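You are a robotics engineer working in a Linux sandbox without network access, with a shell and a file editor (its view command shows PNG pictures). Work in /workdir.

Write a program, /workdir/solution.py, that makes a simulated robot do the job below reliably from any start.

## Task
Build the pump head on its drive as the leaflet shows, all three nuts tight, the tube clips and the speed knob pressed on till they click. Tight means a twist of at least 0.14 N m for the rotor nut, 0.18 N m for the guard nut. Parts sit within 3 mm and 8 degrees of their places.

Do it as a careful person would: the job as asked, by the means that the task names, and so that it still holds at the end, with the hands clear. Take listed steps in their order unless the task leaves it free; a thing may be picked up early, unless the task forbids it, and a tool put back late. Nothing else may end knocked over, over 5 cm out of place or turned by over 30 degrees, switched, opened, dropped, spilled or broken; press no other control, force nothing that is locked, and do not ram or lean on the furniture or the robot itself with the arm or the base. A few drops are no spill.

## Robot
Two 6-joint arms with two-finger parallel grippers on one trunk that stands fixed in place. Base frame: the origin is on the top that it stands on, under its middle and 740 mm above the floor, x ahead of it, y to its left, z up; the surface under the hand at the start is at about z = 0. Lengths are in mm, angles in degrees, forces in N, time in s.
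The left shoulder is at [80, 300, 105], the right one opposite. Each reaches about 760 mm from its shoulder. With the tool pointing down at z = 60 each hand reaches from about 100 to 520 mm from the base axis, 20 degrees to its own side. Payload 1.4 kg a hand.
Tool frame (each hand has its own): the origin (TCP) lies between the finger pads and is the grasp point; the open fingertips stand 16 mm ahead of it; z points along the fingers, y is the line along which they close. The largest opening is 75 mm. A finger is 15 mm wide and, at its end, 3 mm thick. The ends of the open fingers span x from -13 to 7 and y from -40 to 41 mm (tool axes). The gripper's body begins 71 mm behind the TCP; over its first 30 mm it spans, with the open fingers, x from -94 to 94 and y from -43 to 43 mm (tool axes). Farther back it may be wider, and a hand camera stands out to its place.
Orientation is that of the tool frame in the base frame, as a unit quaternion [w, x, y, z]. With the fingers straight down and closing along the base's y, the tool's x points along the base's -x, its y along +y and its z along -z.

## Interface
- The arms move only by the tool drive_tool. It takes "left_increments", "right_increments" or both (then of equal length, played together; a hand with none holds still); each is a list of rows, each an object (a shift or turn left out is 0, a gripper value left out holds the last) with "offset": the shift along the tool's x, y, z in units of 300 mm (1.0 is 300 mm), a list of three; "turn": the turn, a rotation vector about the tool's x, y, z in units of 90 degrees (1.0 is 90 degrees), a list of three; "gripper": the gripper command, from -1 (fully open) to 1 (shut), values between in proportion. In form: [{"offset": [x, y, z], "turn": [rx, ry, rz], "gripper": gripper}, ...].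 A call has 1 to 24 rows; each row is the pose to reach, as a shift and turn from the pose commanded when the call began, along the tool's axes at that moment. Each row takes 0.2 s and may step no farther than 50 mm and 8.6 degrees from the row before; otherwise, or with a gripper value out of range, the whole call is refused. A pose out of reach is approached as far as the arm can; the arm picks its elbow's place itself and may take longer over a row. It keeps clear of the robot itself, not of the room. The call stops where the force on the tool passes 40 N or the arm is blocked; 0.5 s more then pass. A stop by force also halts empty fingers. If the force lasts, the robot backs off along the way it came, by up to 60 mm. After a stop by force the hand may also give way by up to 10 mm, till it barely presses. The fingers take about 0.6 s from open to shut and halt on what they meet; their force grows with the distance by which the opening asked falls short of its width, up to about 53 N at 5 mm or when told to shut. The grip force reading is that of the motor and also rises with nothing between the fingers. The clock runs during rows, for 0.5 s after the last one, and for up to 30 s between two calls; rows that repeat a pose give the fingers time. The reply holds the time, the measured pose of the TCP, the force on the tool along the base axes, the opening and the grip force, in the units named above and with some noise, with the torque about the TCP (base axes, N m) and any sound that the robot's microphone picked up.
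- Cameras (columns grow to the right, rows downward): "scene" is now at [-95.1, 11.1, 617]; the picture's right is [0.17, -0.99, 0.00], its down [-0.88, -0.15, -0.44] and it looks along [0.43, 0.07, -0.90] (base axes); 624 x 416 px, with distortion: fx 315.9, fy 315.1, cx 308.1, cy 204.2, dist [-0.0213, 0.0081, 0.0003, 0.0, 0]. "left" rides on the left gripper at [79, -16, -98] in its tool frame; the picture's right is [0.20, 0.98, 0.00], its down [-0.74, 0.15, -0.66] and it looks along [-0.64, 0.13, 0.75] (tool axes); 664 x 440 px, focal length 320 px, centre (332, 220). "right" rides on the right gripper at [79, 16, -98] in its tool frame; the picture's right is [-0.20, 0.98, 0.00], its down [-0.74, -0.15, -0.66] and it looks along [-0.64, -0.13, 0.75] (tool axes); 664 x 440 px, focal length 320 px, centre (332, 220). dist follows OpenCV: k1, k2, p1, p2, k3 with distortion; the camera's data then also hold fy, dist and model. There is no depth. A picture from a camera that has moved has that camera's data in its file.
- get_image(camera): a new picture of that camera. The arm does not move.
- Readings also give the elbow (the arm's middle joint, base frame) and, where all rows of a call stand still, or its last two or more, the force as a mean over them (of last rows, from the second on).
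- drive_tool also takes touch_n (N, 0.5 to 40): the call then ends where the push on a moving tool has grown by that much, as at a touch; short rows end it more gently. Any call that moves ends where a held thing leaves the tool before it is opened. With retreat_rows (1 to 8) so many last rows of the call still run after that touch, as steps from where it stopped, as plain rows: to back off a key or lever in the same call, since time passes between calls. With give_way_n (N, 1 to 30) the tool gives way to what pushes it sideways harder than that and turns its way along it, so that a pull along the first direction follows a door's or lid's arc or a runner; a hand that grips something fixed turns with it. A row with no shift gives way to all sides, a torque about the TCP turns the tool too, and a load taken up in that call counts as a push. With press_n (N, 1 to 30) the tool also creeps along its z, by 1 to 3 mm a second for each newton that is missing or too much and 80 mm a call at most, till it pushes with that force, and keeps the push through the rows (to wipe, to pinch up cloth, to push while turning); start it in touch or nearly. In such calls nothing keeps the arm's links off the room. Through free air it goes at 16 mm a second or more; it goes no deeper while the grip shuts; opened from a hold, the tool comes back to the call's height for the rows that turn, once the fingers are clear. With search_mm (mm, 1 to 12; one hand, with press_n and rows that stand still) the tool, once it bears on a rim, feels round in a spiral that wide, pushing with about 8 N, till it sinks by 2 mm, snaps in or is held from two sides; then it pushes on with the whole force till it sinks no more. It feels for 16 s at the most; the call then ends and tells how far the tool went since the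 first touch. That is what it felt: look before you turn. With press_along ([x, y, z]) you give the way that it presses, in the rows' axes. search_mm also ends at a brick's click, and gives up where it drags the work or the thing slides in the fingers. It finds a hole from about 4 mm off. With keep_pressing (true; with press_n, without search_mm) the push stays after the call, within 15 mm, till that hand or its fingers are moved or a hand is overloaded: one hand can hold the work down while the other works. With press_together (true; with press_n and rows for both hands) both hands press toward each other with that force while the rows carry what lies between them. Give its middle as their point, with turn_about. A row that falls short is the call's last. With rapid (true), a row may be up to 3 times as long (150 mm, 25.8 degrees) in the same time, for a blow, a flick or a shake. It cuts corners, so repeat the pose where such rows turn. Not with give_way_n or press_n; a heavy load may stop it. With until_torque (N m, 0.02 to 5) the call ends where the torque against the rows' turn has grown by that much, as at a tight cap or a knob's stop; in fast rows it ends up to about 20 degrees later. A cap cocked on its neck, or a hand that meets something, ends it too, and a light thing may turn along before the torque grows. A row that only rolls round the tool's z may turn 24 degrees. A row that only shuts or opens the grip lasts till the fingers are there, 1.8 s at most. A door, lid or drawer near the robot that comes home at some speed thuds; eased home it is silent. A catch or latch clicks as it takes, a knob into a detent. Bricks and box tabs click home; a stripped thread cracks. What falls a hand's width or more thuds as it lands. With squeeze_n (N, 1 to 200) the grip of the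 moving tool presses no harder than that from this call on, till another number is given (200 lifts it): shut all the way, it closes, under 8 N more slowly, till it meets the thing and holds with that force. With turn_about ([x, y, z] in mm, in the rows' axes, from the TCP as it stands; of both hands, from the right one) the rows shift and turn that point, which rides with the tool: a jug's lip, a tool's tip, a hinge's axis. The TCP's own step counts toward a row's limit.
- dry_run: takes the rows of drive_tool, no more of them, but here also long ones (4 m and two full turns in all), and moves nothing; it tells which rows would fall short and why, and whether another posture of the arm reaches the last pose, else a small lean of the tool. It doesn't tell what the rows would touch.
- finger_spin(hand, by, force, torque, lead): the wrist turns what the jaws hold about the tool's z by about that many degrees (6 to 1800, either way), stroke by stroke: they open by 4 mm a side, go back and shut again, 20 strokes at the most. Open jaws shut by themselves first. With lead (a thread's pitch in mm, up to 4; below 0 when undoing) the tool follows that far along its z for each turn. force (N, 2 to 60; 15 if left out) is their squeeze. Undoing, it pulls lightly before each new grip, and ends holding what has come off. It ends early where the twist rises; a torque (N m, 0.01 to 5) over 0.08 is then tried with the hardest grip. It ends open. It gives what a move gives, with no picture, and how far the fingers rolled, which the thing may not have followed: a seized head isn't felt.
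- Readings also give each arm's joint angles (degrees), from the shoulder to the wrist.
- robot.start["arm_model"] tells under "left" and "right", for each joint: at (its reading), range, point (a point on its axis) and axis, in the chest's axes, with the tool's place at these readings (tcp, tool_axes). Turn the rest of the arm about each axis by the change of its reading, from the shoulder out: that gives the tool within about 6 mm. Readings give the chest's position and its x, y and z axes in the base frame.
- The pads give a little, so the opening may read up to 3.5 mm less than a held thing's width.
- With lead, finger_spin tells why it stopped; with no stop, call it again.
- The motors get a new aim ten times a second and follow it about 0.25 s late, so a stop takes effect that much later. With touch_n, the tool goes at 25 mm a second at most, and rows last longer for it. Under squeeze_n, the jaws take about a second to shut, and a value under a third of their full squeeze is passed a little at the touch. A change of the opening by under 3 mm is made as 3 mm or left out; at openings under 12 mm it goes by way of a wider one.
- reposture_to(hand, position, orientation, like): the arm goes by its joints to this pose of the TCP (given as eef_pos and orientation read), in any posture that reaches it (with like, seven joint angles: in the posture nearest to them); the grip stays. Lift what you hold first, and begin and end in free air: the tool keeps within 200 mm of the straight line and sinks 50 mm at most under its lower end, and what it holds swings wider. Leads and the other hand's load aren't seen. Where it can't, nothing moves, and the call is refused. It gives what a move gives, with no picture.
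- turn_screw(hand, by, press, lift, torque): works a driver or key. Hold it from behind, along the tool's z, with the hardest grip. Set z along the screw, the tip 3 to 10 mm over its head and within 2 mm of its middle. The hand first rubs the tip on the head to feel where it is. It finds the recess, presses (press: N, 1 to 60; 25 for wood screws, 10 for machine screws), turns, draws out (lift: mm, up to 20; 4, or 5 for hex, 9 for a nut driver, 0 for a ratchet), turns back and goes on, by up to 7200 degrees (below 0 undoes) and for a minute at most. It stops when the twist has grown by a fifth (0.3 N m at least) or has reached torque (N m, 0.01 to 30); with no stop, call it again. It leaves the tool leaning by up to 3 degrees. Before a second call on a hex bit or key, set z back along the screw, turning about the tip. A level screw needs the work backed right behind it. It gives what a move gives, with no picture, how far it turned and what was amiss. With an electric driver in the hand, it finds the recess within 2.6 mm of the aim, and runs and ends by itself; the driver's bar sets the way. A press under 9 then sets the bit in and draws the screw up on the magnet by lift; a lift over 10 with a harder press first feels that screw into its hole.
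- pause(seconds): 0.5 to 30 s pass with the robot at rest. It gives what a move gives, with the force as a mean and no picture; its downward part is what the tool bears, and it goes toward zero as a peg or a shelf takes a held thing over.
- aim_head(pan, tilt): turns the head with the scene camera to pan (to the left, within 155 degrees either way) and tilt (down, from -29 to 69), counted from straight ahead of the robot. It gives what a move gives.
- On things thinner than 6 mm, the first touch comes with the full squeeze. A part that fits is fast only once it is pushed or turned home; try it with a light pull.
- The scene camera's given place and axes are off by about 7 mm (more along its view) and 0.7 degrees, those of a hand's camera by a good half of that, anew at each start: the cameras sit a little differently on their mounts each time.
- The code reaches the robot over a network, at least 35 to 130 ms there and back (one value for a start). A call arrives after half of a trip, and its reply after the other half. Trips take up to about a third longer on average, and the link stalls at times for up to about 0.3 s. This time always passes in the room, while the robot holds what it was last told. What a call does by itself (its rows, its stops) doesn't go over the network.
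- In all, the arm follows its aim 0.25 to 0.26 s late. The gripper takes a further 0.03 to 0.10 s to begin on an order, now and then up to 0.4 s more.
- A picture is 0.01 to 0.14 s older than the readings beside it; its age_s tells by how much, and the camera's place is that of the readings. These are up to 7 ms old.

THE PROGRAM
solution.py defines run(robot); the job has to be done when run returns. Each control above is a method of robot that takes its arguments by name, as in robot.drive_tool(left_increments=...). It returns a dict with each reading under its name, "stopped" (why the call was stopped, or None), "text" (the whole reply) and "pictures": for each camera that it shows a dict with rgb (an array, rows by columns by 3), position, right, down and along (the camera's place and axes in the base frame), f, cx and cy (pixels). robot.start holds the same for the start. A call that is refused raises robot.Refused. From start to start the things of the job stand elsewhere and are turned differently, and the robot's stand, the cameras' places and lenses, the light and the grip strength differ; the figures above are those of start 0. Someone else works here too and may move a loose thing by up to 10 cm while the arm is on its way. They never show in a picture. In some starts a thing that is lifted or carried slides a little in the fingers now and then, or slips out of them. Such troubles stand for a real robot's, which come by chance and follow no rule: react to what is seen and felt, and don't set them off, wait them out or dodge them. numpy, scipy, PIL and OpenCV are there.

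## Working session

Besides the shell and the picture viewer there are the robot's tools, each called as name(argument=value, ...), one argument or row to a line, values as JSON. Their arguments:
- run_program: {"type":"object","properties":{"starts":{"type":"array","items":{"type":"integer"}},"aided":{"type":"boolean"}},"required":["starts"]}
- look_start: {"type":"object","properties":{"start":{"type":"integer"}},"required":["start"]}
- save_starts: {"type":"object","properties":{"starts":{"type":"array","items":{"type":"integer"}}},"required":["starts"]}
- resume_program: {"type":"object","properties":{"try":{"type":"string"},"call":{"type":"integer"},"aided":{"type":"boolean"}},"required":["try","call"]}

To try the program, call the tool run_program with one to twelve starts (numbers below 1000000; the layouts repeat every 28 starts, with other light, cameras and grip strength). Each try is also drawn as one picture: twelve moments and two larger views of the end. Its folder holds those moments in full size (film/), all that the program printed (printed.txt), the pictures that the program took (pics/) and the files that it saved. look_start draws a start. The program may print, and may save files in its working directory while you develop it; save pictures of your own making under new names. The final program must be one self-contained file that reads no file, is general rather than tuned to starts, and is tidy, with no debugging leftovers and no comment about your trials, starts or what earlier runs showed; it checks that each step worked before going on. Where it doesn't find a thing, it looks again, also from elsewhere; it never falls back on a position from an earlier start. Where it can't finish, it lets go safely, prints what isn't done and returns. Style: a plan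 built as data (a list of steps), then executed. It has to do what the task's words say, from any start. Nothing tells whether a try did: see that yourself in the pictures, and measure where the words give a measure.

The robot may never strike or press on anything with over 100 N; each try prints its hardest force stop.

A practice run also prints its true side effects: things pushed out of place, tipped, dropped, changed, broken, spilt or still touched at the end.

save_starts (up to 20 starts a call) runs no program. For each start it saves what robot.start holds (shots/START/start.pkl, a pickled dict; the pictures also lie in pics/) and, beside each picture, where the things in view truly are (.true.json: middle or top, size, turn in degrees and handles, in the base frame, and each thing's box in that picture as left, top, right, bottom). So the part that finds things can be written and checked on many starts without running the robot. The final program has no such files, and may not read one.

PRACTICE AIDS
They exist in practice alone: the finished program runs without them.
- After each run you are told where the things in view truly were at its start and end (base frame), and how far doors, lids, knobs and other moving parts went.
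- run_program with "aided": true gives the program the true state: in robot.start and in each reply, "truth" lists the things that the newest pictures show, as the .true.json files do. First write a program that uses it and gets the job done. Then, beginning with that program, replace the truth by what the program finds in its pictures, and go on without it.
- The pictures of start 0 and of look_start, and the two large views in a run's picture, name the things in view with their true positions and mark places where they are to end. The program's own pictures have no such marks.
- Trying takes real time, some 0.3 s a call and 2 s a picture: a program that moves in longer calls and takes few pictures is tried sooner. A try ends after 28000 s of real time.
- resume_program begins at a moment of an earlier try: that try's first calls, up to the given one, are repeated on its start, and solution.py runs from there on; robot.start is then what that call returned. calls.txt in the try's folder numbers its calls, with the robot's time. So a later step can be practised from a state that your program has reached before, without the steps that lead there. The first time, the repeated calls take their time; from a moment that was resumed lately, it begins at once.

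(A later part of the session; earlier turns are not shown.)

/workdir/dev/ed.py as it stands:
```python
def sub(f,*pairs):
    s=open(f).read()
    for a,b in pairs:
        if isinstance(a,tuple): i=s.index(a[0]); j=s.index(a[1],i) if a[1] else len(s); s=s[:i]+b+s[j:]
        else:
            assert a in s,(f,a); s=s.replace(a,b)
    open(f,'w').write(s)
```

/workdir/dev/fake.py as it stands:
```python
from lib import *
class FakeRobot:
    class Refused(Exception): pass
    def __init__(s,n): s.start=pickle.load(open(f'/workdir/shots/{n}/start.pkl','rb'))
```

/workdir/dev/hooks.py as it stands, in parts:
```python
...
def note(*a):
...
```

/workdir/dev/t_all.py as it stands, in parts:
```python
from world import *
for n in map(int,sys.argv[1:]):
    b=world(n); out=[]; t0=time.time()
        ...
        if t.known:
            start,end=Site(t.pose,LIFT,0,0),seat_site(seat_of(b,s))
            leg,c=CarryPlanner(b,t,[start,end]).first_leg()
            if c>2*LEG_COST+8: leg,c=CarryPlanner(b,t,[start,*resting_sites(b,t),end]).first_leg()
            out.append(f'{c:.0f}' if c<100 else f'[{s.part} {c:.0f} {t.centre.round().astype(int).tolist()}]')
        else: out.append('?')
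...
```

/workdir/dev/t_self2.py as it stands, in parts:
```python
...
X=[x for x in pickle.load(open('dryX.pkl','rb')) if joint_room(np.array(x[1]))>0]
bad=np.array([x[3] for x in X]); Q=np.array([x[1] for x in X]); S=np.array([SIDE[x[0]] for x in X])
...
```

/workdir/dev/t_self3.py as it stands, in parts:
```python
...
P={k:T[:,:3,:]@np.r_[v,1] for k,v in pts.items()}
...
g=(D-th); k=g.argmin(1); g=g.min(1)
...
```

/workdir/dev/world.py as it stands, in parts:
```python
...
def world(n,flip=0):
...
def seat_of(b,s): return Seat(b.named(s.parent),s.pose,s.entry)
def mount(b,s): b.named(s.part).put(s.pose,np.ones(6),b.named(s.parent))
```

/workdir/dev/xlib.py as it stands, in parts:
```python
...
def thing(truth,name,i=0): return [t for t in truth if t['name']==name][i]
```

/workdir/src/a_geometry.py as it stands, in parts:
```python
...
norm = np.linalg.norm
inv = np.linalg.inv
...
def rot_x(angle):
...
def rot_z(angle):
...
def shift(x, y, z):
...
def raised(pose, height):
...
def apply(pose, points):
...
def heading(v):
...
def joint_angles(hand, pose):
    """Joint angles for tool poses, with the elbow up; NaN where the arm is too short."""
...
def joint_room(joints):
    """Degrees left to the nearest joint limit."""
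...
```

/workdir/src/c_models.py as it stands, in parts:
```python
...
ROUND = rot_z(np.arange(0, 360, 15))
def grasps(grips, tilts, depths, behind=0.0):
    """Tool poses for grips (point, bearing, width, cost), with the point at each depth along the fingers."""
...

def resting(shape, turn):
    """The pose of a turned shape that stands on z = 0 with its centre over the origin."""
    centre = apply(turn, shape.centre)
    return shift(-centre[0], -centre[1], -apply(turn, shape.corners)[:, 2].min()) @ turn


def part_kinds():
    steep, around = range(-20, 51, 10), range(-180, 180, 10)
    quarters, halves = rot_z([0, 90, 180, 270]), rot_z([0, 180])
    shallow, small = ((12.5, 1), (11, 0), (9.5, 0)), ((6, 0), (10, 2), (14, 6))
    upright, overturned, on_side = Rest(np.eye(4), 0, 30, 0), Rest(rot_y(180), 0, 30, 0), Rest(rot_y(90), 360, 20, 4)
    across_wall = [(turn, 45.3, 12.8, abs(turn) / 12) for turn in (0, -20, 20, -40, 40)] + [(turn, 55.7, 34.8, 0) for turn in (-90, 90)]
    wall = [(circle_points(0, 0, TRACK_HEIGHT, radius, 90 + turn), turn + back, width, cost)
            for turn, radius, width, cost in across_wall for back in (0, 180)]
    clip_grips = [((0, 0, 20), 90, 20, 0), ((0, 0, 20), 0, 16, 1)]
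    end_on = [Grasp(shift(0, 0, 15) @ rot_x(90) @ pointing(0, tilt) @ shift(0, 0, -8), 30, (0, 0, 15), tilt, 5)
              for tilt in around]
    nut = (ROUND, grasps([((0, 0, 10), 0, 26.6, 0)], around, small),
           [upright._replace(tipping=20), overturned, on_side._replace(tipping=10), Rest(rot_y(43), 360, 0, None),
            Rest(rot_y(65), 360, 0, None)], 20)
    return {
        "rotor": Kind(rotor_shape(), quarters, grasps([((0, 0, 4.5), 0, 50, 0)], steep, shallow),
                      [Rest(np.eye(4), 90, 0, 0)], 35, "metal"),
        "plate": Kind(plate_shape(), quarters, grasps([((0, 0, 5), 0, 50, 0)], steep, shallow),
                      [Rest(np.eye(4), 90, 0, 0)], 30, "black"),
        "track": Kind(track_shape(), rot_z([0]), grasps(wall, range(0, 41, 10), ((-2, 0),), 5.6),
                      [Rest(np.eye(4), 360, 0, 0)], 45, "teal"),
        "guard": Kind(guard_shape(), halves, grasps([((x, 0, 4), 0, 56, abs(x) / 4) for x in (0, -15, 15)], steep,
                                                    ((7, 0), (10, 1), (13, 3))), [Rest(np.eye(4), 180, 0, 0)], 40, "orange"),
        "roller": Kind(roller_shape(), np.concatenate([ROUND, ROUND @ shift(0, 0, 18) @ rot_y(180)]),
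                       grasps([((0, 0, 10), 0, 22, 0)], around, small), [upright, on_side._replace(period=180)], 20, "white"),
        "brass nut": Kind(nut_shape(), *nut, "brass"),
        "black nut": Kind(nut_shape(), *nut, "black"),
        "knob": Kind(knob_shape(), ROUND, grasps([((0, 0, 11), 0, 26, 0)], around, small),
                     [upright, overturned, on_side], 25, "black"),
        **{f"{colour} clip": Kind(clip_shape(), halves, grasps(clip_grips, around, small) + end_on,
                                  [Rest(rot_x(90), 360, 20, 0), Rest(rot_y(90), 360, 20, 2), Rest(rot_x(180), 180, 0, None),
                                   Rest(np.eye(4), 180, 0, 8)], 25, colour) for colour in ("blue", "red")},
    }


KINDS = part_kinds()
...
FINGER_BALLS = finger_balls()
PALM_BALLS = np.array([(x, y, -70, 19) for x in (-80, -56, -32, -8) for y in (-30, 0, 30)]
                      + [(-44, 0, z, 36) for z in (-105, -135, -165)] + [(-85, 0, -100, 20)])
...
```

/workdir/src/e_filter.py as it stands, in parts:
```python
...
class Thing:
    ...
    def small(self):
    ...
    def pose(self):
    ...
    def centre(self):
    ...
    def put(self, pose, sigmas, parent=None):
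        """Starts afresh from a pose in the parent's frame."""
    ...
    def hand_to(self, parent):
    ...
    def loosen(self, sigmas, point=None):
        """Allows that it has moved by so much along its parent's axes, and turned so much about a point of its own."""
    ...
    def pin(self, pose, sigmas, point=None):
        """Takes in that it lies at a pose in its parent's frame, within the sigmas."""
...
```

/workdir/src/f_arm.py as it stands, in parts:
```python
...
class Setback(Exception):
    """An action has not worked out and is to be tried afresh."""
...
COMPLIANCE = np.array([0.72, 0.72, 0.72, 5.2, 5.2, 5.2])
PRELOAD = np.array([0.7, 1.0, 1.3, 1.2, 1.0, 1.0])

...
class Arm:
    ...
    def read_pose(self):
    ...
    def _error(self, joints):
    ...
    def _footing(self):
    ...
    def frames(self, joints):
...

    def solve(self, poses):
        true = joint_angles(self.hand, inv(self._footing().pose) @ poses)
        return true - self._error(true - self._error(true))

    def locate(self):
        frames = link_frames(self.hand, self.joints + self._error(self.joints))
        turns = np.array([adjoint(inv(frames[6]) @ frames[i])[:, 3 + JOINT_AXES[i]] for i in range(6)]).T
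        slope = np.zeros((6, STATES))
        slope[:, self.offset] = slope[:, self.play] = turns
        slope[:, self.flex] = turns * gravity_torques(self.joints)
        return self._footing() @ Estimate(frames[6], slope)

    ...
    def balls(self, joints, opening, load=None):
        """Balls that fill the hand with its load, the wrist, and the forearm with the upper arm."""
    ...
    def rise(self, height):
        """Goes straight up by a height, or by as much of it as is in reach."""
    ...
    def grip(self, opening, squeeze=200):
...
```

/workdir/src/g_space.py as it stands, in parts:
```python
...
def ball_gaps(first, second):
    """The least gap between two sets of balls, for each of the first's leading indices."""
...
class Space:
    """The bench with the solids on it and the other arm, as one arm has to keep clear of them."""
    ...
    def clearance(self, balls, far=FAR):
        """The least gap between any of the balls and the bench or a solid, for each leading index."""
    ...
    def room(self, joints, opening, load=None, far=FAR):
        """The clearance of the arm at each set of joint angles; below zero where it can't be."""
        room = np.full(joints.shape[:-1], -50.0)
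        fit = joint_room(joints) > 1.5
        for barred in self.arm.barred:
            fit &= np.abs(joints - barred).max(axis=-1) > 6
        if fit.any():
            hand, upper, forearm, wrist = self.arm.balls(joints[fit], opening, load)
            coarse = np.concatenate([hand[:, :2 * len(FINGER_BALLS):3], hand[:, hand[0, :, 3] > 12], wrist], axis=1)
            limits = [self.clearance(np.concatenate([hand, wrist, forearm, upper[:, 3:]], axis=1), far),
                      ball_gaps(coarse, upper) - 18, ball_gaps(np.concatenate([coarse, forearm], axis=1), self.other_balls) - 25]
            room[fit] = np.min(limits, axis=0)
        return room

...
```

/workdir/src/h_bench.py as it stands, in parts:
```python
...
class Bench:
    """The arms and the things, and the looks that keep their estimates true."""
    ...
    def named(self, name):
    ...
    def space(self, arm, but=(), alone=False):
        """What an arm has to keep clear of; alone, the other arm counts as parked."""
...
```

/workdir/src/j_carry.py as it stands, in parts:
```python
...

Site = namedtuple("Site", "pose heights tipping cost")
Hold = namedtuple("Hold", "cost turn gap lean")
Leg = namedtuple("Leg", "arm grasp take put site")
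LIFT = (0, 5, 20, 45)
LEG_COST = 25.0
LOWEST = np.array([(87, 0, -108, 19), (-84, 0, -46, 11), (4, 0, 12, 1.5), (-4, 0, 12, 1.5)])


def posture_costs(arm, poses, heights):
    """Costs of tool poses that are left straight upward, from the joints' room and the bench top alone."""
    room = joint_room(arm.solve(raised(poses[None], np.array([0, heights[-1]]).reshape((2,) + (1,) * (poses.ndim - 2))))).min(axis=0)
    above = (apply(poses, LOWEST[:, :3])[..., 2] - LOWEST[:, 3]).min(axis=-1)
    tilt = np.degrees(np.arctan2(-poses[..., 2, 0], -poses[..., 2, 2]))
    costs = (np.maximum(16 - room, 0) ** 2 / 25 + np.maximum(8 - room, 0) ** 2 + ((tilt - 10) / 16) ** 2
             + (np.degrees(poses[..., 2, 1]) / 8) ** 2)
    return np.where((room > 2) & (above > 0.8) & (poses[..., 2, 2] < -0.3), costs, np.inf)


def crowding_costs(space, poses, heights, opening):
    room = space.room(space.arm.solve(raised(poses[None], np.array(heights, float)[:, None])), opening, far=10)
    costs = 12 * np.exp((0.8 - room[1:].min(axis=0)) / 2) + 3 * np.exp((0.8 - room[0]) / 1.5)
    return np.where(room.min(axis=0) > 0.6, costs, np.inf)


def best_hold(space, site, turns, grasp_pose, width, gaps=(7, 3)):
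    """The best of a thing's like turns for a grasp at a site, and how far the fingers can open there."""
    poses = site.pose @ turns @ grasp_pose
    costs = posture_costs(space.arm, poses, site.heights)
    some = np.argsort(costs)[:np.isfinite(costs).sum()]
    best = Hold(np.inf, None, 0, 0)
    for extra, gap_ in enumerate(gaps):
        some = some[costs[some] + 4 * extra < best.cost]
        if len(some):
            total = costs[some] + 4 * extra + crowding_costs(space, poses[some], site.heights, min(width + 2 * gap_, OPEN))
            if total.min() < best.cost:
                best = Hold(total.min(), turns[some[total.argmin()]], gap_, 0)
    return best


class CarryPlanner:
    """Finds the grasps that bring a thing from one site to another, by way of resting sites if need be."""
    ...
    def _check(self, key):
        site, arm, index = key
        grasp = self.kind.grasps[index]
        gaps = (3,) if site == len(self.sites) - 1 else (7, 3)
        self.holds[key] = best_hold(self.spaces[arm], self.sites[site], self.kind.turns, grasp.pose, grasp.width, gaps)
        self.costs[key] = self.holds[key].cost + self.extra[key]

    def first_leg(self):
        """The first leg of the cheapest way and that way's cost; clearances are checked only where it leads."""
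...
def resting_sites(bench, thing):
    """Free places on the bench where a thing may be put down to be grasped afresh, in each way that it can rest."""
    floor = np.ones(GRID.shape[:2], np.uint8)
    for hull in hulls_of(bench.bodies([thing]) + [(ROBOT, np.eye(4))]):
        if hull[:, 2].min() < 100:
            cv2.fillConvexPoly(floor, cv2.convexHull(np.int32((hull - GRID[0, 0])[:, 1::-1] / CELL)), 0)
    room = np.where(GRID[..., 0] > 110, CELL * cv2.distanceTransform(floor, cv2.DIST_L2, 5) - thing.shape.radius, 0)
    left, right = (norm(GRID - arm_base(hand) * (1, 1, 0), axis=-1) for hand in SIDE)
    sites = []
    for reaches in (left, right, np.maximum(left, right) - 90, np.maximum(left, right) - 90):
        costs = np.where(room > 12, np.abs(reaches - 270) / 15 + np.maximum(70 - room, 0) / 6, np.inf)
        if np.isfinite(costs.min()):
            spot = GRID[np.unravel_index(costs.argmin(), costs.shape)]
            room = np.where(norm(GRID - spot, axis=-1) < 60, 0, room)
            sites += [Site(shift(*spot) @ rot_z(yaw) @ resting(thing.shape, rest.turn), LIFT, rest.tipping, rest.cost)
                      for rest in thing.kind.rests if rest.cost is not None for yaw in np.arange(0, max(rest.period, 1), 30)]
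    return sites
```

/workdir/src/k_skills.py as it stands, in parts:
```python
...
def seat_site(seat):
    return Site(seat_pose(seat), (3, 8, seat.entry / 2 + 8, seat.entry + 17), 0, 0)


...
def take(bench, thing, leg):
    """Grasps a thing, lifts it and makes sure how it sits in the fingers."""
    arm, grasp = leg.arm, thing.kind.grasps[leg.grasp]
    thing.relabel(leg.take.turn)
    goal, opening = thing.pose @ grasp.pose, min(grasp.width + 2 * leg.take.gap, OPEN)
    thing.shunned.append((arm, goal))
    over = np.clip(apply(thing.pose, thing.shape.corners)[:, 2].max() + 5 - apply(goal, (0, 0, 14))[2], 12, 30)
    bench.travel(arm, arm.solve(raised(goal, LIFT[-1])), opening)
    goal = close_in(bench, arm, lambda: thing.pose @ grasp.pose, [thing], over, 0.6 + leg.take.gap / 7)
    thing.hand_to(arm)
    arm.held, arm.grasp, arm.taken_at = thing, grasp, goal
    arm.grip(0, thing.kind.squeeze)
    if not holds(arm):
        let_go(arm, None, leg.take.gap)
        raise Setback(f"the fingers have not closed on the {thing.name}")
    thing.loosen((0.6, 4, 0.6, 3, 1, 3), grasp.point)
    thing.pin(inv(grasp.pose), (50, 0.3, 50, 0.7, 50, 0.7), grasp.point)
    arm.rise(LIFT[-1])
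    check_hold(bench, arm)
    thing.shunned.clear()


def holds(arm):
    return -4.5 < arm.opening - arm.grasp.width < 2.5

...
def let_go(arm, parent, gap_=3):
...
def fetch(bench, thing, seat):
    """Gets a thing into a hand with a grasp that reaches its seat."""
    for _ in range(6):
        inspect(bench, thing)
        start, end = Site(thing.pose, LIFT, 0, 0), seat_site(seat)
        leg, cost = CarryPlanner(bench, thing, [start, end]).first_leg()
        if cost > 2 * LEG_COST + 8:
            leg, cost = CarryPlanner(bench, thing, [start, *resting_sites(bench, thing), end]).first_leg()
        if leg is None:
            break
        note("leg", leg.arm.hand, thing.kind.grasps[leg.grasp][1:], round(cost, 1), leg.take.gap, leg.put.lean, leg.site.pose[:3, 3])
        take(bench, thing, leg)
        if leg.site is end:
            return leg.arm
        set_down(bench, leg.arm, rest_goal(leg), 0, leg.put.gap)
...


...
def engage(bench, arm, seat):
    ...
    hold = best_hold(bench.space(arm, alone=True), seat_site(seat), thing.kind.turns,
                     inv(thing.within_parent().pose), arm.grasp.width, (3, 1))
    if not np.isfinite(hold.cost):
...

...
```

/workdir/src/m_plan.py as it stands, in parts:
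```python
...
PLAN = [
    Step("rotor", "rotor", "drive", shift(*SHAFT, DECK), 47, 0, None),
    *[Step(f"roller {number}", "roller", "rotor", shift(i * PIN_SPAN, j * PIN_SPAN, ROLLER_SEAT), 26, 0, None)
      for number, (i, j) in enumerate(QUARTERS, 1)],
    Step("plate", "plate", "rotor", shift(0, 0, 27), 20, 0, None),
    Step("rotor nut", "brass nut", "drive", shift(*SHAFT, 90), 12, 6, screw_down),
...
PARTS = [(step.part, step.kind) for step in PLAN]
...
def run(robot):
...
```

```bash
cd /workdir/dev && cat > e1.py <<'E'
from ed import sub
sub('/workdir/src/c_models.py',
(('def resting(shape','def resting(shape'),'''def flat_grasps(width):
    """Tool poses across a thin slab, with the fingertips' lowest corner just over its foot."""
    return [grasp for tilt in range(-30, 51, 5) for over, cost in ((1.6, 0), (3.0, 1.5))
            for grasp in grasps([((0, 0, over + 6.5 * abs(np.sin(np.radians(tilt)))), 0, width, cost)], [tilt], [(14.5, 0)])]


'''),
("steep, around = range(-20, 51, 10), range(-180, 180, 10)","steep, around = range(-30, 61, 5), range(-180, 180, 5)"),
("shallow, small = ((12.5, 1), (11, 0), (9.5, 0)), ((6, 0), (10, 2), (14, 6))","small = ((6, 0), (9, 1.5), (12, 4), (15, 8), (18.5, 20))"),
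(("    end_on = [","    nut = (ROUND"),'''    end_on = [grasp._replace(pose=shift(0, 0, 15) @ rot_x(90) @ grasp.pose, point=(0, 0, 15))
              for grasp in grasps([((0, 0, 0), 0, 30, 5)], around, small[1:4])]
'''),
('grasps([((0, 0, 4.5), 0, 50, 0)], steep, shallow)','flat_grasps(50) + grasps([((0, 0, 20), 0, 13.5, 15)], steep, small[:3])'),
('grasps([((0, 0, 5), 0, 50, 0)], steep, shallow)','flat_grasps(50)'),
("grasps(clip_grips, around, small)","grasps(clip_grips, around, small[:4])"),
)
sub('/workdir/src/j_carry.py',
(("    room = joint_room(arm.solve(raised(poses[None]","def best_hold"),'''    above = (apply(poses, LOWEST[:, :3])[..., 2] - LOWEST[:, 3]).min(axis=-1)
    clear, room = (above > 0.8) & (poses[..., 2, 2] < -0.3), np.zeros(above.shape)
    room[clear] = joint_room(arm.solve(raised(poses[clear], np.array([[0], [heights[-1]]])), 0)).min(axis=0)
    tilt = np.degrees(np.arctan2(-poses[..., 2, 0], -poses[..., 2, 2]))
    costs = (np.maximum(16 - room, 0) ** 2 / 25 + np.maximum(8 - room, 0) ** 2 + ((tilt - 10) / 16) ** 2
             + (np.degrees(poses[..., 2, 1]) / 8) ** 2)
    return np.where(room > 2, costs, np.inf)


def crowding_costs(space, poses, heights, opening):
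    room = space.room(space.arm.solve(raised(poses[None], np.array(heights, float)[:, None])), opening, far=10)
    costs = 12 * np.exp((0.8 - room[1:].min(axis=0)) / 2) + 3 * np.exp((0.8 - room[0]) / 1.5) + 40 * np.maximum(0.5 - room.min(axis=0), 0)
    return np.where(room.min(axis=0) > -1.5, costs, np.inf)


'''),
("gaps=(7, 3)):","gaps=GAPS):"),("else (7, 3)","else GAPS"),("LEG_COST = 25.0\n","LEG_COST = 25.0\nGAPS = (7, 3, 1.5)\n"),
)
sub('/workdir/src/f_arm.py',
(("    def solve(self, poses):","    def locate(self):"),'''    def solve(self, poses, rounds=2):
        """The joint angles for poses; each round follows the arm's sag more closely."""
        true = joint_angles(self.hand, inv(self._footing().pose) @ poses)
        joints = true - self._error(TYPICAL_POSTURE)
        for _ in range(rounds):
            joints = true - self._error(joints)
        return joints

'''),("def solve(self, poses, rounds=2)","def solve(self, poses, rounds=1)"),
("PRELOAD = ","TYPICAL_POSTURE = np.array([0.0, 25, 10, -40, 0, 0])\nPRELOAD = "))
E
python e1.py; cat > t.py <<'E'
from world import *
b=world(1); a=b.arms[0]; b.filter.mean[a.offset]=[1,-1,1,3,-3,3]
J=np.random.default_rng(0).uniform([-60,-20,-40,-100,-50,-100],[60,70,60,-5,50,100],(300,6)); P=a.frames(J)[6]
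for r in (0,1,2): print(r,np.nanmax(np.abs(a.solve(P,r)-J),0))
print(joint_angles('left',b.arms[0].read_pose()))
print({k:len(v.grasps) for k,v in KINDS.items()})
E
python t.py; (python t_all.py 0 7 13 14 17 > a0.txt 2>&1 &) ; time python t_all.py 5 11 16 18 21 25 > a1.txt 2>&1; sleep 20; sort -n a0.txt a1.txt
```

```text
0 [0.   0.32 0.8  0.33 0.32 0.  ]
1 [0.   0.   0.01 0.   0.01 0.  ]
2 [0. 0. 0. 0. 0. 0.]
[ -0.38  25.11 -14.12 -10.19  -0.24   0.49]
{'rotor': 91, 'plate': 34, 'track': 70, 'guard': 171, 'roller': 360, 'brass nut': 360, 'black nut': 360, 'knob': 360, 'blue clip': 792, 'red clip': 792, 'drive': 0, 'leaflet': 0, 'board': 0, 'rack': 0}
0 29 40 29 29 31 38 29 27 [blue clip 117 [216, -213, 8]] 86 29 28 30 27 t23
5 29 29 29 29 30 29 67 52 48 83 27 49 28 27 t24
7 30 29 38 29 30 28 34 27 [blue clip inf [683, -214, 8]] 79 27 29 28 92 t25
11 28 39 36 33 38 28 96 33 50 78 28 73 30 27 t30
13 30 35 29 33 29 28 28 30 [blue clip 100 [293, -396, 8]] [red clip 102 [556, -334, 8]] 32 46 28 54 t34
14 29 31 36 29 31 29 28 52 60 78 27 28 28 27 t26
16 29 28 29 29 30 29 32 27 59 80 27 29 28 27 t24
17 28 28 58 29 72 28 34 28 [blue clip inf [579, -177, 8]] 78 27 39 31 28 t64
18 28 28 29 30 33 84 29 27 47 60 27 28 28 27 t13
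21 [rotor inf [168, 321, 17]] 32 31 84 40 ? 28 53 [blue clip 132 [612, -179, 8]] 91 29 28 38 55 t47
25 29 31 29 29 30 29 28 27 78 ? 27 28 28 27 t20
real	2m38.713s
user	2m21.884s
sys	0m14.210s
```

```bash
cd /workdir/dev && python t_why.py 7:blue_clip 17:blue_clip 21:rotor 18:plate 21:blue_clip 0:blue_clip 11:guard_nut_1| grep -v seat; cat > t.py <<'E'
from world import *
b=world(17); t=b.named('blue clip'); a=b.arms[1]
print(t.pose.round(2))
G=t.kind.grasps; P=t.pose@t.kind.turns[:,None]@np.array([g.pose for g in G])
above=(apply(P, LOWEST[:, :3])[..., 2] - LOWEST[:, 3]).min(axis=-1); ok=(above>.8)&(P[...,2,2]<-.3)
J=a.solve(P[ok]); J2=a.solve(raised(P[ok],45)); r=joint_room(J); i=np.argsort(-r)[:6]
for k in i: print(G[np.nonzero(ok)[1][k]][1:],J[k],J2[k])
E
python t.py
```

```text
7:blue_clip [ 683. -214.    8.] drive [358. -18.] -56.0
   take l: ok 0 free 0 [] best (-99,) | r: ok 0 free 0 [] best (-99,)
17:blue_clip [ 579. -177.    8.] drive [396. 110.] -80.0
   take l: ok 0 free 0 [] best (-99,) | r: ok 0 free 0 [] best (-99,)
21:rotor [168. 321.  17.] drive [384. 140.] 74.0
   take l: ok 196 free 0 [] best (-3.9, -30, 7) | r: ok 9 free 0 [] best (-14.5, 50, 6)
18:plate [167. 350.   4.] drive [346.  21.] -90.0
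   take l: ok 78 free 2 [-30] best (1.1, -30, 6) | r: ok 0 free 0 [] best (-99,)
21:blue_clip [ 612. -179.    8.] drive [384. 140.] 74.0
   take l: ok 0 free 0 [] best (-99,) | r: ok 13 free 4 [-50, -45] best (3.4, -45, 5)
0:blue_clip [ 216. -213.    8.] drive [370.  55.] 92.0
   take l: ok 24 free 11 [115, 120, 125, 130, 135, 140] best (5.2, 115, 2) | r: ok 83 free 60 [-115, -110, -105, -100, -95, -90, -85, -80, -75, -70, -65, 65, 70, 75, 80, 85, 90, 95, 100, 105, 110, 115, 120, 125, 130, 135] best (7.6, 90, 0)
11:guard_nut_1 [ 466. -232.   13.] drive [408.  74.] -86.0
   take l: ok 42 free 0 [] best (-5.8, -40, 10) | r: ok 769 free 15 [-100, -95, -90, -85, -80, -75, -70, 75, 80, 85, 90, 95, 100, 105, 110] best (2.8, 90, 0)
[[   0.97   -0.      0.22  575.65]
 [   0.22    0.     -0.97 -162.48]
 [   0.      1.      0.      7.65]
 [   0.      0.      0.      1.  ]]
(30, (0, 0, 15), 160, 13) [ 13.4   34.    -0.24 -54.86  -0.14 179.62] [ 13.4   31.12  -6.32 -45.9   -0.14 179.62]
(30, (0, 0, 15), -20, 13) [ 13.4   34.    -0.24 -54.86  -0.14 179.62] [ 13.4   31.12  -6.32 -45.9   -0.14 179.62]
(30, (0, 0, 15), -20, 9) [ 13.4   34.44  -0.28 -55.26  -0.14 179.63] [ 13.4   31.48  -6.24 -46.35  -0.14 179.63]
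(30, (0, 0, 15), 160, 9) [ 13.4   34.44  -0.28 -55.26  -0.14 179.63] [ 13.4   31.48  -6.24 -46.35  -0.14 179.63]
(30, (0, 0, 15), 165, 13) [ 13.39  37.57  -8.65 -45.01  -0.1  179.63] [ 13.39  35.4  -15.53 -35.96  -0.1  179.63]
(30, (0, 0, 15), -15, 13) [ 13.39  37.57  -8.65 -45.01  -0.1  179.63] [ 13.39  35.4  -15.53 -35.96  -0.1  179.63]
```

```bash
cd /workdir/dev && cat t_self3.py | head -40; cat > t.py <<'E'
from world import *
for n,name in ((21,'rotor'),(18,'plate')):
  b=world(n); t=b.named(name); a=b.arms[0]; sp=b.space(a,[t],alone=True); print(heading(t.pose[:3,0]))
  G=t.kind.grasps; P=t.pose@t.kind.turns[:,None]@np.array([g.pose for g in G]); pc=posture_costs(a,P,LIFT); out=[]
  for i,j in zip(*np.nonzero(np.isfinite(pc))):
    J=a.solve(raised(P[i,j],np.array(LIFT,float))); hand,upper,fore,wrist=a.balls(J,G[j].width+6)
    coarse = np.concatenate([hand[:, :2 * len(FINGER_BALLS):3], hand[:, hand[0, :, 3] > 12], wrist], axis=1)
    r=[sp.clearance(hand).min(),sp.clearance(np.concatenate([wrist,fore,upper[:,3:]],1)).min(),ball_gaps(coarse,upper).min()-18]
    out.append((round(min(r),1),np.round(r,1).tolist(),i,G[j].width,G[j].tilt,J[0].round().tolist()))
  for o in sorted(out,key=lambda o:-o[0])[:6]: print(o)
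E
python t.py
```

```text
exec(open('t_self2.py').read().split('pts=')[0])
from scipy.optimize import minimize
pts={'tip':(0,0,10),'tipA':(0,40,10),'tipB':(0,-40,10),'cam':(87,-18,-108),'camM':(87,18,-108),'mid':(0,0,-70),'far':(-90,0,-60),'farA':(-90,40,-60),'farB':(-90,-40,-60),'nearA':(0,50,-50),'nearB':(0,-50,-50),'cyl':(-44,0,-120),'wr':(-44,0,-166)}
P={k:T[:,:3,:]@np.r_[v,1] for k,v in pts.items()}
P['wm']=F[3][:,:3,:]@[60,0,-72,1]; P['j4']=F[3][:,:3,3]; P['fore']=F[2][:,:3,:]@[150,0,60,1]
def seg(p,a,b): d=b-a; t=np.clip(np.sum((p-a)*d,-1)/np.sum(d*d,-1),0,1); return norm(p-a-t[...,None]*d,axis=-1)
B=arm_base('left'); fe={}
for k,p in P.items():
    fe[k,'base']=seg(p,np.r_[B[:2],0]+0*p,np.r_[B[:2],105]+0*p); fe[k,'upper']=seg(p,F[1][:,:3,3],F[2][:,:3,3]); fe[k,'mast']=np.hypot(p[:,0],p[:,1])
K=list(fe); D=np.array([fe[k] for k in K]).T
th=np.array([np.percentile(D[~bad,i],.02)-2 for i in range(len(K))])
for tau in (6,3,1.5):
    def f(th):
        z=(th-D)/tau; m=z.max(1); e=np.exp(z-m[:,None]); s=m+np.log(e.sum(1)); p=1/(1+np.exp(-s)); w=np.where(bad,3,1)
        return np.sum(w*(np.logaddexp(0,s)-bad*s))+.02*th.sum(),((w*(p-bad))[:,None]*e/e.sum(1)[:,None]).sum(0)/tau+.02
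    th=minimize(f,th,jac=True,method='L-BFGS-B',bounds=[(0,250)]*len(K)).x
g=(D-th); k=g.argmin(1); g=g.min(1)
print('bad gaps',np.percentile(g[bad],[5,50,90,97,100]),'ok gaps',np.sort(g[~bad])[[0,5,20,60]])
for i in np.argsort(-np.bincount(k[bad],minlength=len(K)))[:22]: print(K[i],th[i].round(),(k[bad]==i).sum(),end=' | ')
98.0
(np.float64(-3.9), [1.1, 40.0, -3.9], np.int64(0), 50, -30, [59.0, -2.0, 55.0, -29.0, -19.0, 35.0])
(np.float64(-3.9), [2.5, 40.0, -3.9], np.int64(0), 50, -30, [59.0, -3.0, 55.0, -29.0, -19.0, 35.0])
(np.float64(-3.9), [14.1, 40.0, -3.9], np.int64(0), 13.5, -30, [58.0, -5.0, 54.0, -26.0, -19.0, 36.0])
(np.float64(-4.8), [11.5, 40.0, -4.8], np.int64(0), 13.5, -30, [58.0, -5.0, 55.0, -26.0, -19.0, 36.0])
(np.float64(-5.5), [14.5, 40.0, -5.5], np.int64(0), 13.5, -25, [56.0, -10.0, 55.0, -26.0, -17.0, 39.0])
(np.float64(-5.7), [2.5, 40.0, -5.7], np.int64(0), 50, -25, [56.0, -8.0, 57.0, -30.0, -17.0, 39.0])
24.000000000000004
(np.float64(1.1), [2.2, 40.0, 1.1], np.int64(1), 50, -30, [72.0, -2.0, 55.0, -30.0, -20.0, 38.0])
(np.float32(0.8), [0.8, 40.0, 1.2], np.int64(1), 50, -30, [72.0, -2.0, 55.0, -30.0, -20.0, 38.0])
(np.float64(-0.4), [0.8, 40.0, -0.4], np.int64(1), 50, -25, [69.0, -8.0, 57.0, -31.0, -17.0, 42.0])
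(np.float64(-0.4), [2.2, 40.0, -0.4], np.int64(1), 50, -25, [69.0, -8.0, 56.0, -31.0, -17.0, 42.0])
(np.float64(-1.6), [2.2, 40.0, -1.6], np.int64(1), 50, -20, [66.0, -13.0, 58.0, -31.0, -15.0, 46.0])
(np.float64(-1.7), [0.8, 40.0, -1.7], np.int64(1), 50, -20, [66.0, -13.0, 58.0, -32.0, -15.0, 46.0])
```

```bash
cd /workdir/dev && cat t_self2.py | head -24; cat > t.py <<'E'
exec(open('t_self2.py').read().split('pts=')[0])
E
```

```text
from fake import *
X=[x for x in pickle.load(open('dryX.pkl','rb')) if joint_room(np.array(x[1]))>0]
bad=np.array([x[3] for x in X]); Q=np.array([x[1] for x in X]); S=np.array([SIDE[x[0]] for x in X])
Q=Q*np.where(S[:,None]>0,1,[-1,1,1,1,-1,-1]); F=link_frames('left',Q); T=F[6]
pts={'tip':(0,0,10),'tipA':(0,40,10),'tipB':(0,-40,10),'cam':(87,-18,-108),'palm':(-44,0,-70),'far':(-90,0,-60),'farA':(-90,40,-60),'farB':(-90,-40,-60),'nearA':(0,50,-60),'nearB':(0,-50,-60),'cyl':(-44,0,-120),'wr':(-44,0,-166)}
P={k:T[:,:3,:]@np.r_[v,1] for k,v in pts.items()}
def seg(p,a,b): d=b-a; t=np.clip(np.sum((p-a)*d,-1)/np.sum(d*d,-1),0,1); return norm(p-a-t[...,None]*d,axis=-1)
fe={}
B=arm_base('left')
for k,p in P.items():
    for z0,z1 in ((0,60),(0,105),(0,150),(104,105),(50,51)): fe[k,'base',z0,z1]=seg(p,np.r_[B[:2],z0]+0*p,np.r_[B[:2],z1]+0*p)
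    fe[k,'upper']=seg(p,F[1][:,:3,3],F[2][:,:3,3])
    for x in (-20,0): fe[k,'mast',x]=np.hypot(p[:,0]-x,p[:,1])
fe['a3']=-Q[:,2]; 
left=bad.copy(); ex=np.zeros(len(bad),bool)
for it in range(8):
    best=[]
    for k,f in fe.items():
        for th in np.percentile(f[left],np.linspace(5,100,20))+.5:
            m=f<th; gain=(m&left).sum(); cost=(m&~bad&~ex).sum(); best.append((gain/(cost+40),k,th,gain,cost))
    b=max(best,key=lambda t:t[0]); m=fe[b[1]]<b[2]; left&=~m; ex|=m; print(b[1:],left.sum())
    if left.sum()<3: break
for k in (('tip','base',0,105),('cam','upper'),('cam','base',0,105),('palm','base',0,105),('tip','mast',-20),('cam','mast',-20),('palm','mast',-20),'a3'): print(k,np.sort(fe[k][~bad])[[0,5,20,60,150]].round())
```

```bash
cd /workdir/dev && cat > t.py <<'E'
exec(open('t_self2.py').read().split('pts=')[0])
b=Bench(FakeRobot(1),PARTS); a=b.arms[0]; b.filter.mean[:]=0
hand,upper,fore,wrist=a.balls(Q,40)
cam=hand[:,-4:-3]; g=ball_gaps(cam,upper); rest=ball_gaps(np.concatenate([hand[:,:-4:3],wrist],1),upper)
sp=Space(a,[],np.array([[0,-900,0,1.]])); cl=sp.clearance(hand+(0,0,0,0))
d=norm(cam[:,:,:3]-upper[:,:,:3],axis=-1).argmin(1)
for lo in range(-10,40,4):
    m=(g>=lo)&(g<lo+4)&(rest>g+5); print(lo,m.sum(),bad[m].sum(), 'upper idx ok',np.bincount(d[m&~bad],minlength=6),'bad',np.bincount(d[m&bad],minlength=6))
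print(len(X), X[0])
E
python t.py
```

```text
-10 114 21 upper idx ok [10 53 30  0  0  0] bad [ 5 14  2  0  0  0]
-6 137 17 upper idx ok [18 70 32  0  0  0] bad [6 5 6 0 0 0]
-2 165 10 upper idx ok [20 82 53  0  0  0] bad [5 5 0 0 0 0]
2 174 7 upper idx ok [27 96 44  0  0  0] bad [4 2 1 0 0 0]
6 208 4 upper idx ok [ 41 113  50   0   0   0] bad [3 1 0 0 0 0]
10 221 2 upper idx ok [ 42 118  59   0   0   0] bad [2 0 0 0 0 0]
14 218 2 upper idx ok [ 30 120  66   0   0   0] bad [2 0 0 0 0 0]
18 252 3 upper idx ok [ 46 134  69   0   0   0] bad [1 1 1 0 0 0]
22 273 1 upper idx ok [ 42 152  78   0   0   0] bad [0 1 0 0 0 0]
26 281 1 upper idx ok [ 46 161  73   0   0   0] bad [1 0 0 0 0 0]
30 295 1 upper idx ok [ 59 158  77   0   0   0] bad [0 1 0 0 0 0]
34 274 1 upper idx ok [ 47 142  84   0   0   0] bad [0 1 0 0 0 0]
38 291 2 upper idx ok [ 48 138 103   0   0   0] bad [1 1 0 0 0 0]
12370 ('left', array([ -7.98,   1.03,   1.36, -23.21,   0.18, -12.13]), array([[ -0.88,   0.33,   0.35, 375.51],
       [  0.33,   0.94,  -0.05, 265.64],
       [ -0.35,   0.08,  -0.93, 178.79],
       [  0.  ,   0.  ,   0.  ,   1.  ]]), False)
```

```bash
cd /workdir/dev && cat >> t.py <<'E'
print('rest')
for lo in range(-10,40,4):
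    m=(rest>=lo)&(rest<lo+4)&(g>6)&(cl>0); print(lo,m.sum(),bad[m].sum(),end=' | ')
print('cl')
for lo in range(-10,40,4):
    m=(cl>=lo)&(cl<lo+4)&(g>6)&(rest>10); print(lo,m.sum(),bad[m].sum(),end=' | ')
E
python t.py | tail -3
```

```text
rest
-10 0 0 | -6 0 0 | -2 0 0 | 2 3 2 | 6 5 2 | 10 25 17 | 14 40 14 | 18 52 12 | 22 72 12 | 26 76 6 | 30 90 4 | 34 111 6 | 38 98 1 | cl
-10 103 8 | -6 105 10 | -2 137 15 | 2 183 22 | 6 231 24 | 10 249 24 | 14 295 24 | 18 331 6 | 22 361 5 | 26 385 1 | 30 391 3 | 34 415 2 | 38 8003 0 | 
```

```bash
cd /workdir/dev && cat > e1.py <<'E'
from ed import sub
sub('/workdir/src/g_space.py',
(("            coarse = np.concatenate([hand","            room[fit] ="),'''            fingers, palm, camera, _ = np.split(hand, np.cumsum([2 * len(FINGER_BALLS), len(PALM_BALLS), 1]), axis=1)
            coarse = np.concatenate([fingers[:, ::3], palm, wrist], axis=1)
            limits = [self.clearance(np.concatenate([hand, wrist, forearm, upper[:, 3:]], axis=1), far),
                      ball_gaps(coarse, upper) - 18, ball_gaps(camera, upper) - 5,
                      ball_gaps(np.concatenate([coarse, camera, forearm], axis=1), self.other_balls) - 25]
'''))
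sub('/workdir/src/c_models.py',("grasps([((0, 0, 0), 0, 30, 5)], around","grasps([((0, 0, 0), back, 30, 5) for back in (0, 180)], around"))
E
python e1.py;  (python t_all.py 0 7 13  > a0.txt 2>&1 &) ; time python t_all.py 17 18 21 > a1.txt 2>&1; sleep 5; sort -n a0.txt a1.txt
```

```text
0 29 40 29 29 31 38 29 27 [blue clip 105 [216, -213, 8]] 86 29 28 30 27 t31
7 30 29 38 29 30 28 34 27 [blue clip inf [683, -214, 8]] 79 27 29 28 92 t27
13 30 35 29 33 29 28 28 30 [blue clip 100 [293, -396, 8]] [red clip 102 [556, -334, 8]] 32 46 28 54 t42
17 28 28 58 29 72 28 34 28 86 78 27 39 31 28 t83
18 28 28 29 30 33 84 29 27 47 60 27 28 28 27 t14
21 [rotor inf [168, 321, 17]] 32 31 84 40 ? 28 53 [blue clip 132 [612, -179, 8]] 91 29 28 38 55 t45
real	2m22.423s
user	2m5.551s
sys	0m14.714s
```

```bash
cd /workdir/dev && cat > t.py <<'E'
from world import *
for n,name in ((21,'rotor'),):
  b=world(n); t=b.named(name); a=b.arms[0]; sp=b.space(a,[t],alone=True); print(heading(t.pose[:3,0]))
  G=t.kind.grasps; P=t.pose@t.kind.turns[:,None]@np.array([g.pose for g in G]); pc=posture_costs(a,P,LIFT); out=[]
  for i,j in zip(*np.nonzero(np.isfinite(pc))):
    J=a.solve(raised(P[i,j],np.array(LIFT,float))); hand,upper,fore,wrist=a.balls(J,G[j].width+6)
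    fingers, palm, camera, _ = np.split(hand, np.cumsum([2 * len(FINGER_BALLS), len(PALM_BALLS), 1]), axis=1)
    r=[sp.clearance(hand).min(),ball_gaps(fingers,upper).min()-18,ball_gaps(palm,upper).min()-18,ball_gaps(camera,upper).min()-5,ball_gaps(wrist,upper).min()-18]
    out.append((round(float(min(r)),1),np.round(r,1).tolist(),int(i),G[j].width,G[j].tilt,J[0].round().tolist(),round(pc[i,j])))
  for o in sorted(out,key=lambda o:-o[0])[:8]: print(o)
  s=PLAN[0]; site=seat_site(seat_of(b,s))
  P=CarryPlanner(b,t,[Site(t.pose,LIFT,0,0),*resting_sites(b,t),site]); print(P.first_leg()[1],len(P.holds)); print([(k,round(v.cost)) for k,v in P.holds.items() if np.isfinite(v.cost)][:20])
E
python t.py
```

```text
98.0
(-3.9, [14.1, 6.7, -3.9, 48.8, 68.6], 0, 13.5, -30, [58.0, -5.0, 54.0, -26.0, -19.0, 36.0], 7)
(-4.8, [11.5, 6.6, -4.8, 49.1, 67.1], 0, 13.5, -30, [58.0, -5.0, 55.0, -26.0, -19.0, 36.0], 7)
(-5.5, [14.5, 6.1, -5.5, 54.3, 64.8], 0, 13.5, -25, [56.0, -10.0, 55.0, -26.0, -17.0, 39.0], 6)
(-5.7, [8.9, 6.6, -5.7, 49.4, 65.5], 0, 13.5, -30, [58.0, -5.0, 55.0, -27.0, -19.0, 36.0], 7)
(-5.9, [11.8, 6.1, -5.9, 54.7, 63.2], 0, 13.5, -25, [55.0, -10.0, 56.0, -27.0, -17.0, 40.0], 5)
(-6.8, [9.1, 6.1, -6.8, 55.1, 61.7], 0, 13.5, -25, [55.0, -10.0, 56.0, -28.0, -17.0, 40.0], 5)
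(-6.9, [1.1, -6.9, -3.9, 48.4, 66.0], 0, 50, -30, [59.0, -2.0, 55.0, -29.0, -19.0, 35.0], 6)
(-7.3, [2.5, -7.3, -3.9, 48.4, 66.3], 0, 50, -30, [59.0, -3.0, 55.0, -29.0, -19.0, 35.0], 6)
inf 164
[((13, np.int64(0), np.int64(16)), 0), ((13, np.int64(0), np.int64(18)), 1), ((13, np.int64(0), np.int64(20)), 1), ((13, np.int64(0), np.int64(17)), 0), ((13, np.int64(0), np.int64(19)), 0), ((13, np.int64(0), np.int64(22)), 1), ((13, np.int64(0), np.int64(14)), 3), ((13, np.int64(0), np.int64(21)), 1), ((13, np.int64(0), np.int64(23)), 1), ((13, np.int64(0), np.int64(24)), 2), ((13, np.int64(0), np.int64(10)), 3), ((13, np.int64(0), np.int64(12)), 4), ((13, np.int64(0), np.int64(15)), 2), ((13, np.int64(0), np.int64(8)), 4), ((13, np.int64(0), np.int64(25)), 2), ((13, np.int64(0), np.int64(11)), 3), ((13, np.int64(0), np.int64(6)), 95), ((13, np.int64(0), np.int64(13)), 4), ((13, np.int64(0), np.int64(9)), 4), ((13, np.int64(0), np.int64(26)), 3)]
```

```bash
cd /workdir/dev && grep -h "END cpu" ../runs/015*/notes.txt | tr '\n' ' '; cat > t.py <<'E'
from world import *
import cProfile,pstats
def f():
  for n,name in ((17,'roller 2'),(13,'blue clip'),(17,'roller 4')):
    b=world(n)
    for s in PLAN:
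        if s.part==name: break
        mount(b,s)
    t=b.named(name); t0=time.time(); S=[Site(t.pose,LIFT,0,0),*resting_sites(b,t),seat_site(seat_of(b,s))]
    P=CarryPlanner(b,t,S); t1=time.time(); print(P.first_leg()[1],len(S),len(P.holds),t1-t0,time.time()-t1)
cProfile.run('f()','p.out'); pstats.Stats('p.out').sort_stats('cumtime').print_stats(16)
E
python t.py | cut -c1-140 | grep -v '^$'
```

```text
[481 t668 p112] END cpu 70 [916 t1300 p188] END cpu 78 [931 t1301 p200] END cpu 97 [930 t1301 p181] END cpu 84 [102 t143 p29] END cpu 44 [750 t1180 p181] END cpu 159 [897 t1304 p209] END cpu 81 [170 t249 p45] END cpu 43 [897 t1301 p200] END cpu 88 [771 t1151 p183] END cpu 99 [278 t453 p70] END cpu 109 [106 t156 p29] END cpu 34 58.463778631060975 30 502 0.7890229225158691 20.992027282714844
100.08254986929263 122 214 0.6347379684448242 11.394047737121582
71.55848022995357 30 203 0.5782904624938965 4.622601270675659
Fri Dec 25 06:45:37 2026    p.out
         13907964 function calls (13907240 primitive calls) in 39.172 seconds
   Ordered by: cumulative time
   List reduced from 335 to 16 due to restriction <16>
   ncalls  tottime  percall  cumtime  percall filename:lineno(function)
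        1    0.000    0.000   39.189   39.189 {built-in method builtins.exec}
        1    0.000    0.000   39.189   39.189 <string>:1(<module>)
        1    0.002    0.002   39.189   39.189 /workdir/dev/t.py:3(f)
        3    4.969    1.656   37.007   12.336 /workdir/src/j_carry.py:83(first_leg)
      919    0.017    0.000   27.151    0.030 /workdir/src/j_carry.py:76(_check)
      919    0.102    0.000   27.134    0.030 /workdir/src/j_carry.py:31(best_hold)
     1787    0.112    0.000   25.150    0.014 /workdir/src/j_carry.py:25(crowding_costs)
     1787    0.235    0.000   19.744    0.011 /workdir/src/g_space.py:58(room)
     5361    4.039    0.001    9.511    0.002 /workdir/src/g_space.py:20(ball_gaps)
   353210    7.991    0.000    7.991    0.000 {method 'reduce' of 'numpy.ufunc' objects}
     3070    0.094    0.000    7.719    0.003 /workdir/src/f_arm.py:97(solve)
     6650    0.046    0.000    7.709    0.001 /workdir/src/f_arm.py:86(_error)
     6650    0.962    0.000    7.663    0.001 /workdir/src/a_geometry.py:165(gravity_torques)
     1787    4.108    0.002    6.218    0.003 /workdir/src/g_space.py:44(clearance)
```

```bash
cd /workdir/dev && cat > e1.py <<'E'
from ed import sub
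sub('/workdir/src/j_carry.py',
('Site = namedtuple("Site", "pose heights tipping cost")','Site = namedtuple("Site", "pose heights gaps tipping cost")'),
('Leg = namedtuple("Leg", "arm grasp take put site")','Leg = namedtuple("Leg", "arm grasp take put site skew", defaults=[0])'),
("def best_hold(space, site, turns, grasp_pose, width, gaps=GAPS):","def best_hold(space, site, turns, grasp_pose, width):"),
("enumerate(gaps)","enumerate(site.gaps)"),
("        gaps = (3,) if site == len(self.sites) - 1 else GAPS\n",""),
("grasp.pose, grasp.width, gaps)","grasp.pose, grasp.width)"),
("LIFT, rest.tipping, rest.cost)","LIFT, GAPS, rest.tipping, rest.cost)"),
(("    return sites\n",None),'''    return sites


def skewed(thing, skew):
    """A thing's pose after a turn on the spot."""
    return shift(*thing.centre) @ rot_z(skew) @ shift(*-thing.centre) @ thing.pose


def next_leg(bench, thing, end):
    """The first leg of the best way to a site. As a last resort the fingers come askew and turn the thing as they shut."""
    def plan(skew, rests):
        start = Site(skewed(thing, skew), LIFT, (5 + abs(skew) / 5,) if skew else GAPS, 0, 0)
        leg, cost = CarryPlanner(bench, thing, [start, *rests, end]).first_leg()
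        return cost + 1.5 * abs(skew), leg and leg._replace(skew=skew)

    best = plan(0, [])
    if best[0] > 2 * LEG_COST + 8:
        rests = resting_sites(bench, thing)
        for skew in (0, 20, -20, 40, -40):
            if not skew or best[0] > 5 * LEG_COST + abs(skew):
                best = min(best, plan(skew, rests), key=lambda option: option[0])
    note("cost", round(best[0]))
    return best[1]
'''))
sub('/workdir/src/k_skills.py',
("seat.entry + 17), 0, 0)","seat.entry + 17), (3, 1.5), 0, 0)"),
("arm.grasp.width, (3, 1))","arm.grasp.width)"),
(("        start, end = Site(thing.pose, LIFT","        if leg is None"),'''        end = seat_site(seat)
        leg = next_leg(bench, thing, end)
'''),
("round(cost, 1), leg.take.gap, leg.put.lean, leg.site","leg.skew, leg.take.gap, leg.put.lean, leg.site"),
("    goal, opening = thing.pose @ grasp.pose,","    goal, opening = skewed(thing, leg.skew) @ grasp.pose,"),
("lambda: thing.pose @ grasp.pose, [thing]","lambda: skewed(thing, leg.skew) @ grasp.pose, [thing]"),
(("    thing.hand_to(arm)\n    arm.held","    arm.rise(LIFT[-1])\n    check_hold"),'''    arm.grip(0, thing.kind.squeeze)
    jammed = leg.skew and 0.8 < arm.opening - grasp.width < opening - grasp.width - 1
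    if leg.skew:
        thing.put(skewed(thing, leg.skew * (0.3 if jammed else 1)), (1.5, 1.5, 0.5, 1, 1, abs(leg.skew) / 3))
    thing.hand_to(arm)
    arm.held, arm.grasp, arm.taken_at = thing, grasp._replace(width=arm.opening) if jammed else grasp, goal
    if not holds(arm):
        let_go(arm, None, leg.take.gap)
        raise Setback(f"the fingers have not closed on the {thing.name}")
    thing.loosen((0.6, 4, 0.6, 3, 1, 3), grasp.point)
    if not leg.skew:
        thing.pin(inv(grasp.pose), (50, 0.3, 50, 0.7, 50, 0.7), grasp.point)
'''))
sub('t_all.py',(("            start,end=","            out.append"),'''            leg=next_leg(b,t,seat_site(seat_of(b,s))); c=COST[-1]
'''),("for n in map","COST=[]\nlib.note=lambda *a: COST.append(a[1])\nfor n in map"),("from world import *","from world import *\nimport lib"),("{t.centre.round().astype(int).tolist()}]","{t.centre.round().astype(int).tolist()} {leg and (leg.skew,t.kind.grasps[leg.grasp][1:])}]"))
sub('/workdir/src/j_carry.py',('note("cost", round(best[0]))','note("cost", np.round(best[0]))'))
sub('t_why.py',("LIFT,0,0","LIFT,GAPS,0,0"))
E
python e1.py;  (python t_all.py 0 7   > a0.txt 2>&1 &) ; time python t_all.py 21 > a1.txt 2>&1; sleep 5; sort -n a0.txt a1.txt
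```

```text
0 29 40 29 29 31 38 29 27 [blue clip 105 [216, -213, 8] (0, (30, (0, 0, 15), 160, 9))] 86 29 28 30 27 t35
21 87 32 31 84 40 ? 28 53 [blue clip 132 [612, -179, 8] (0, (20, (0, 0, 20), -45, 8))] 91 29 28 38 55 t61
real	1m1.782s
user	0m54.916s
sys	0m5.463s
```

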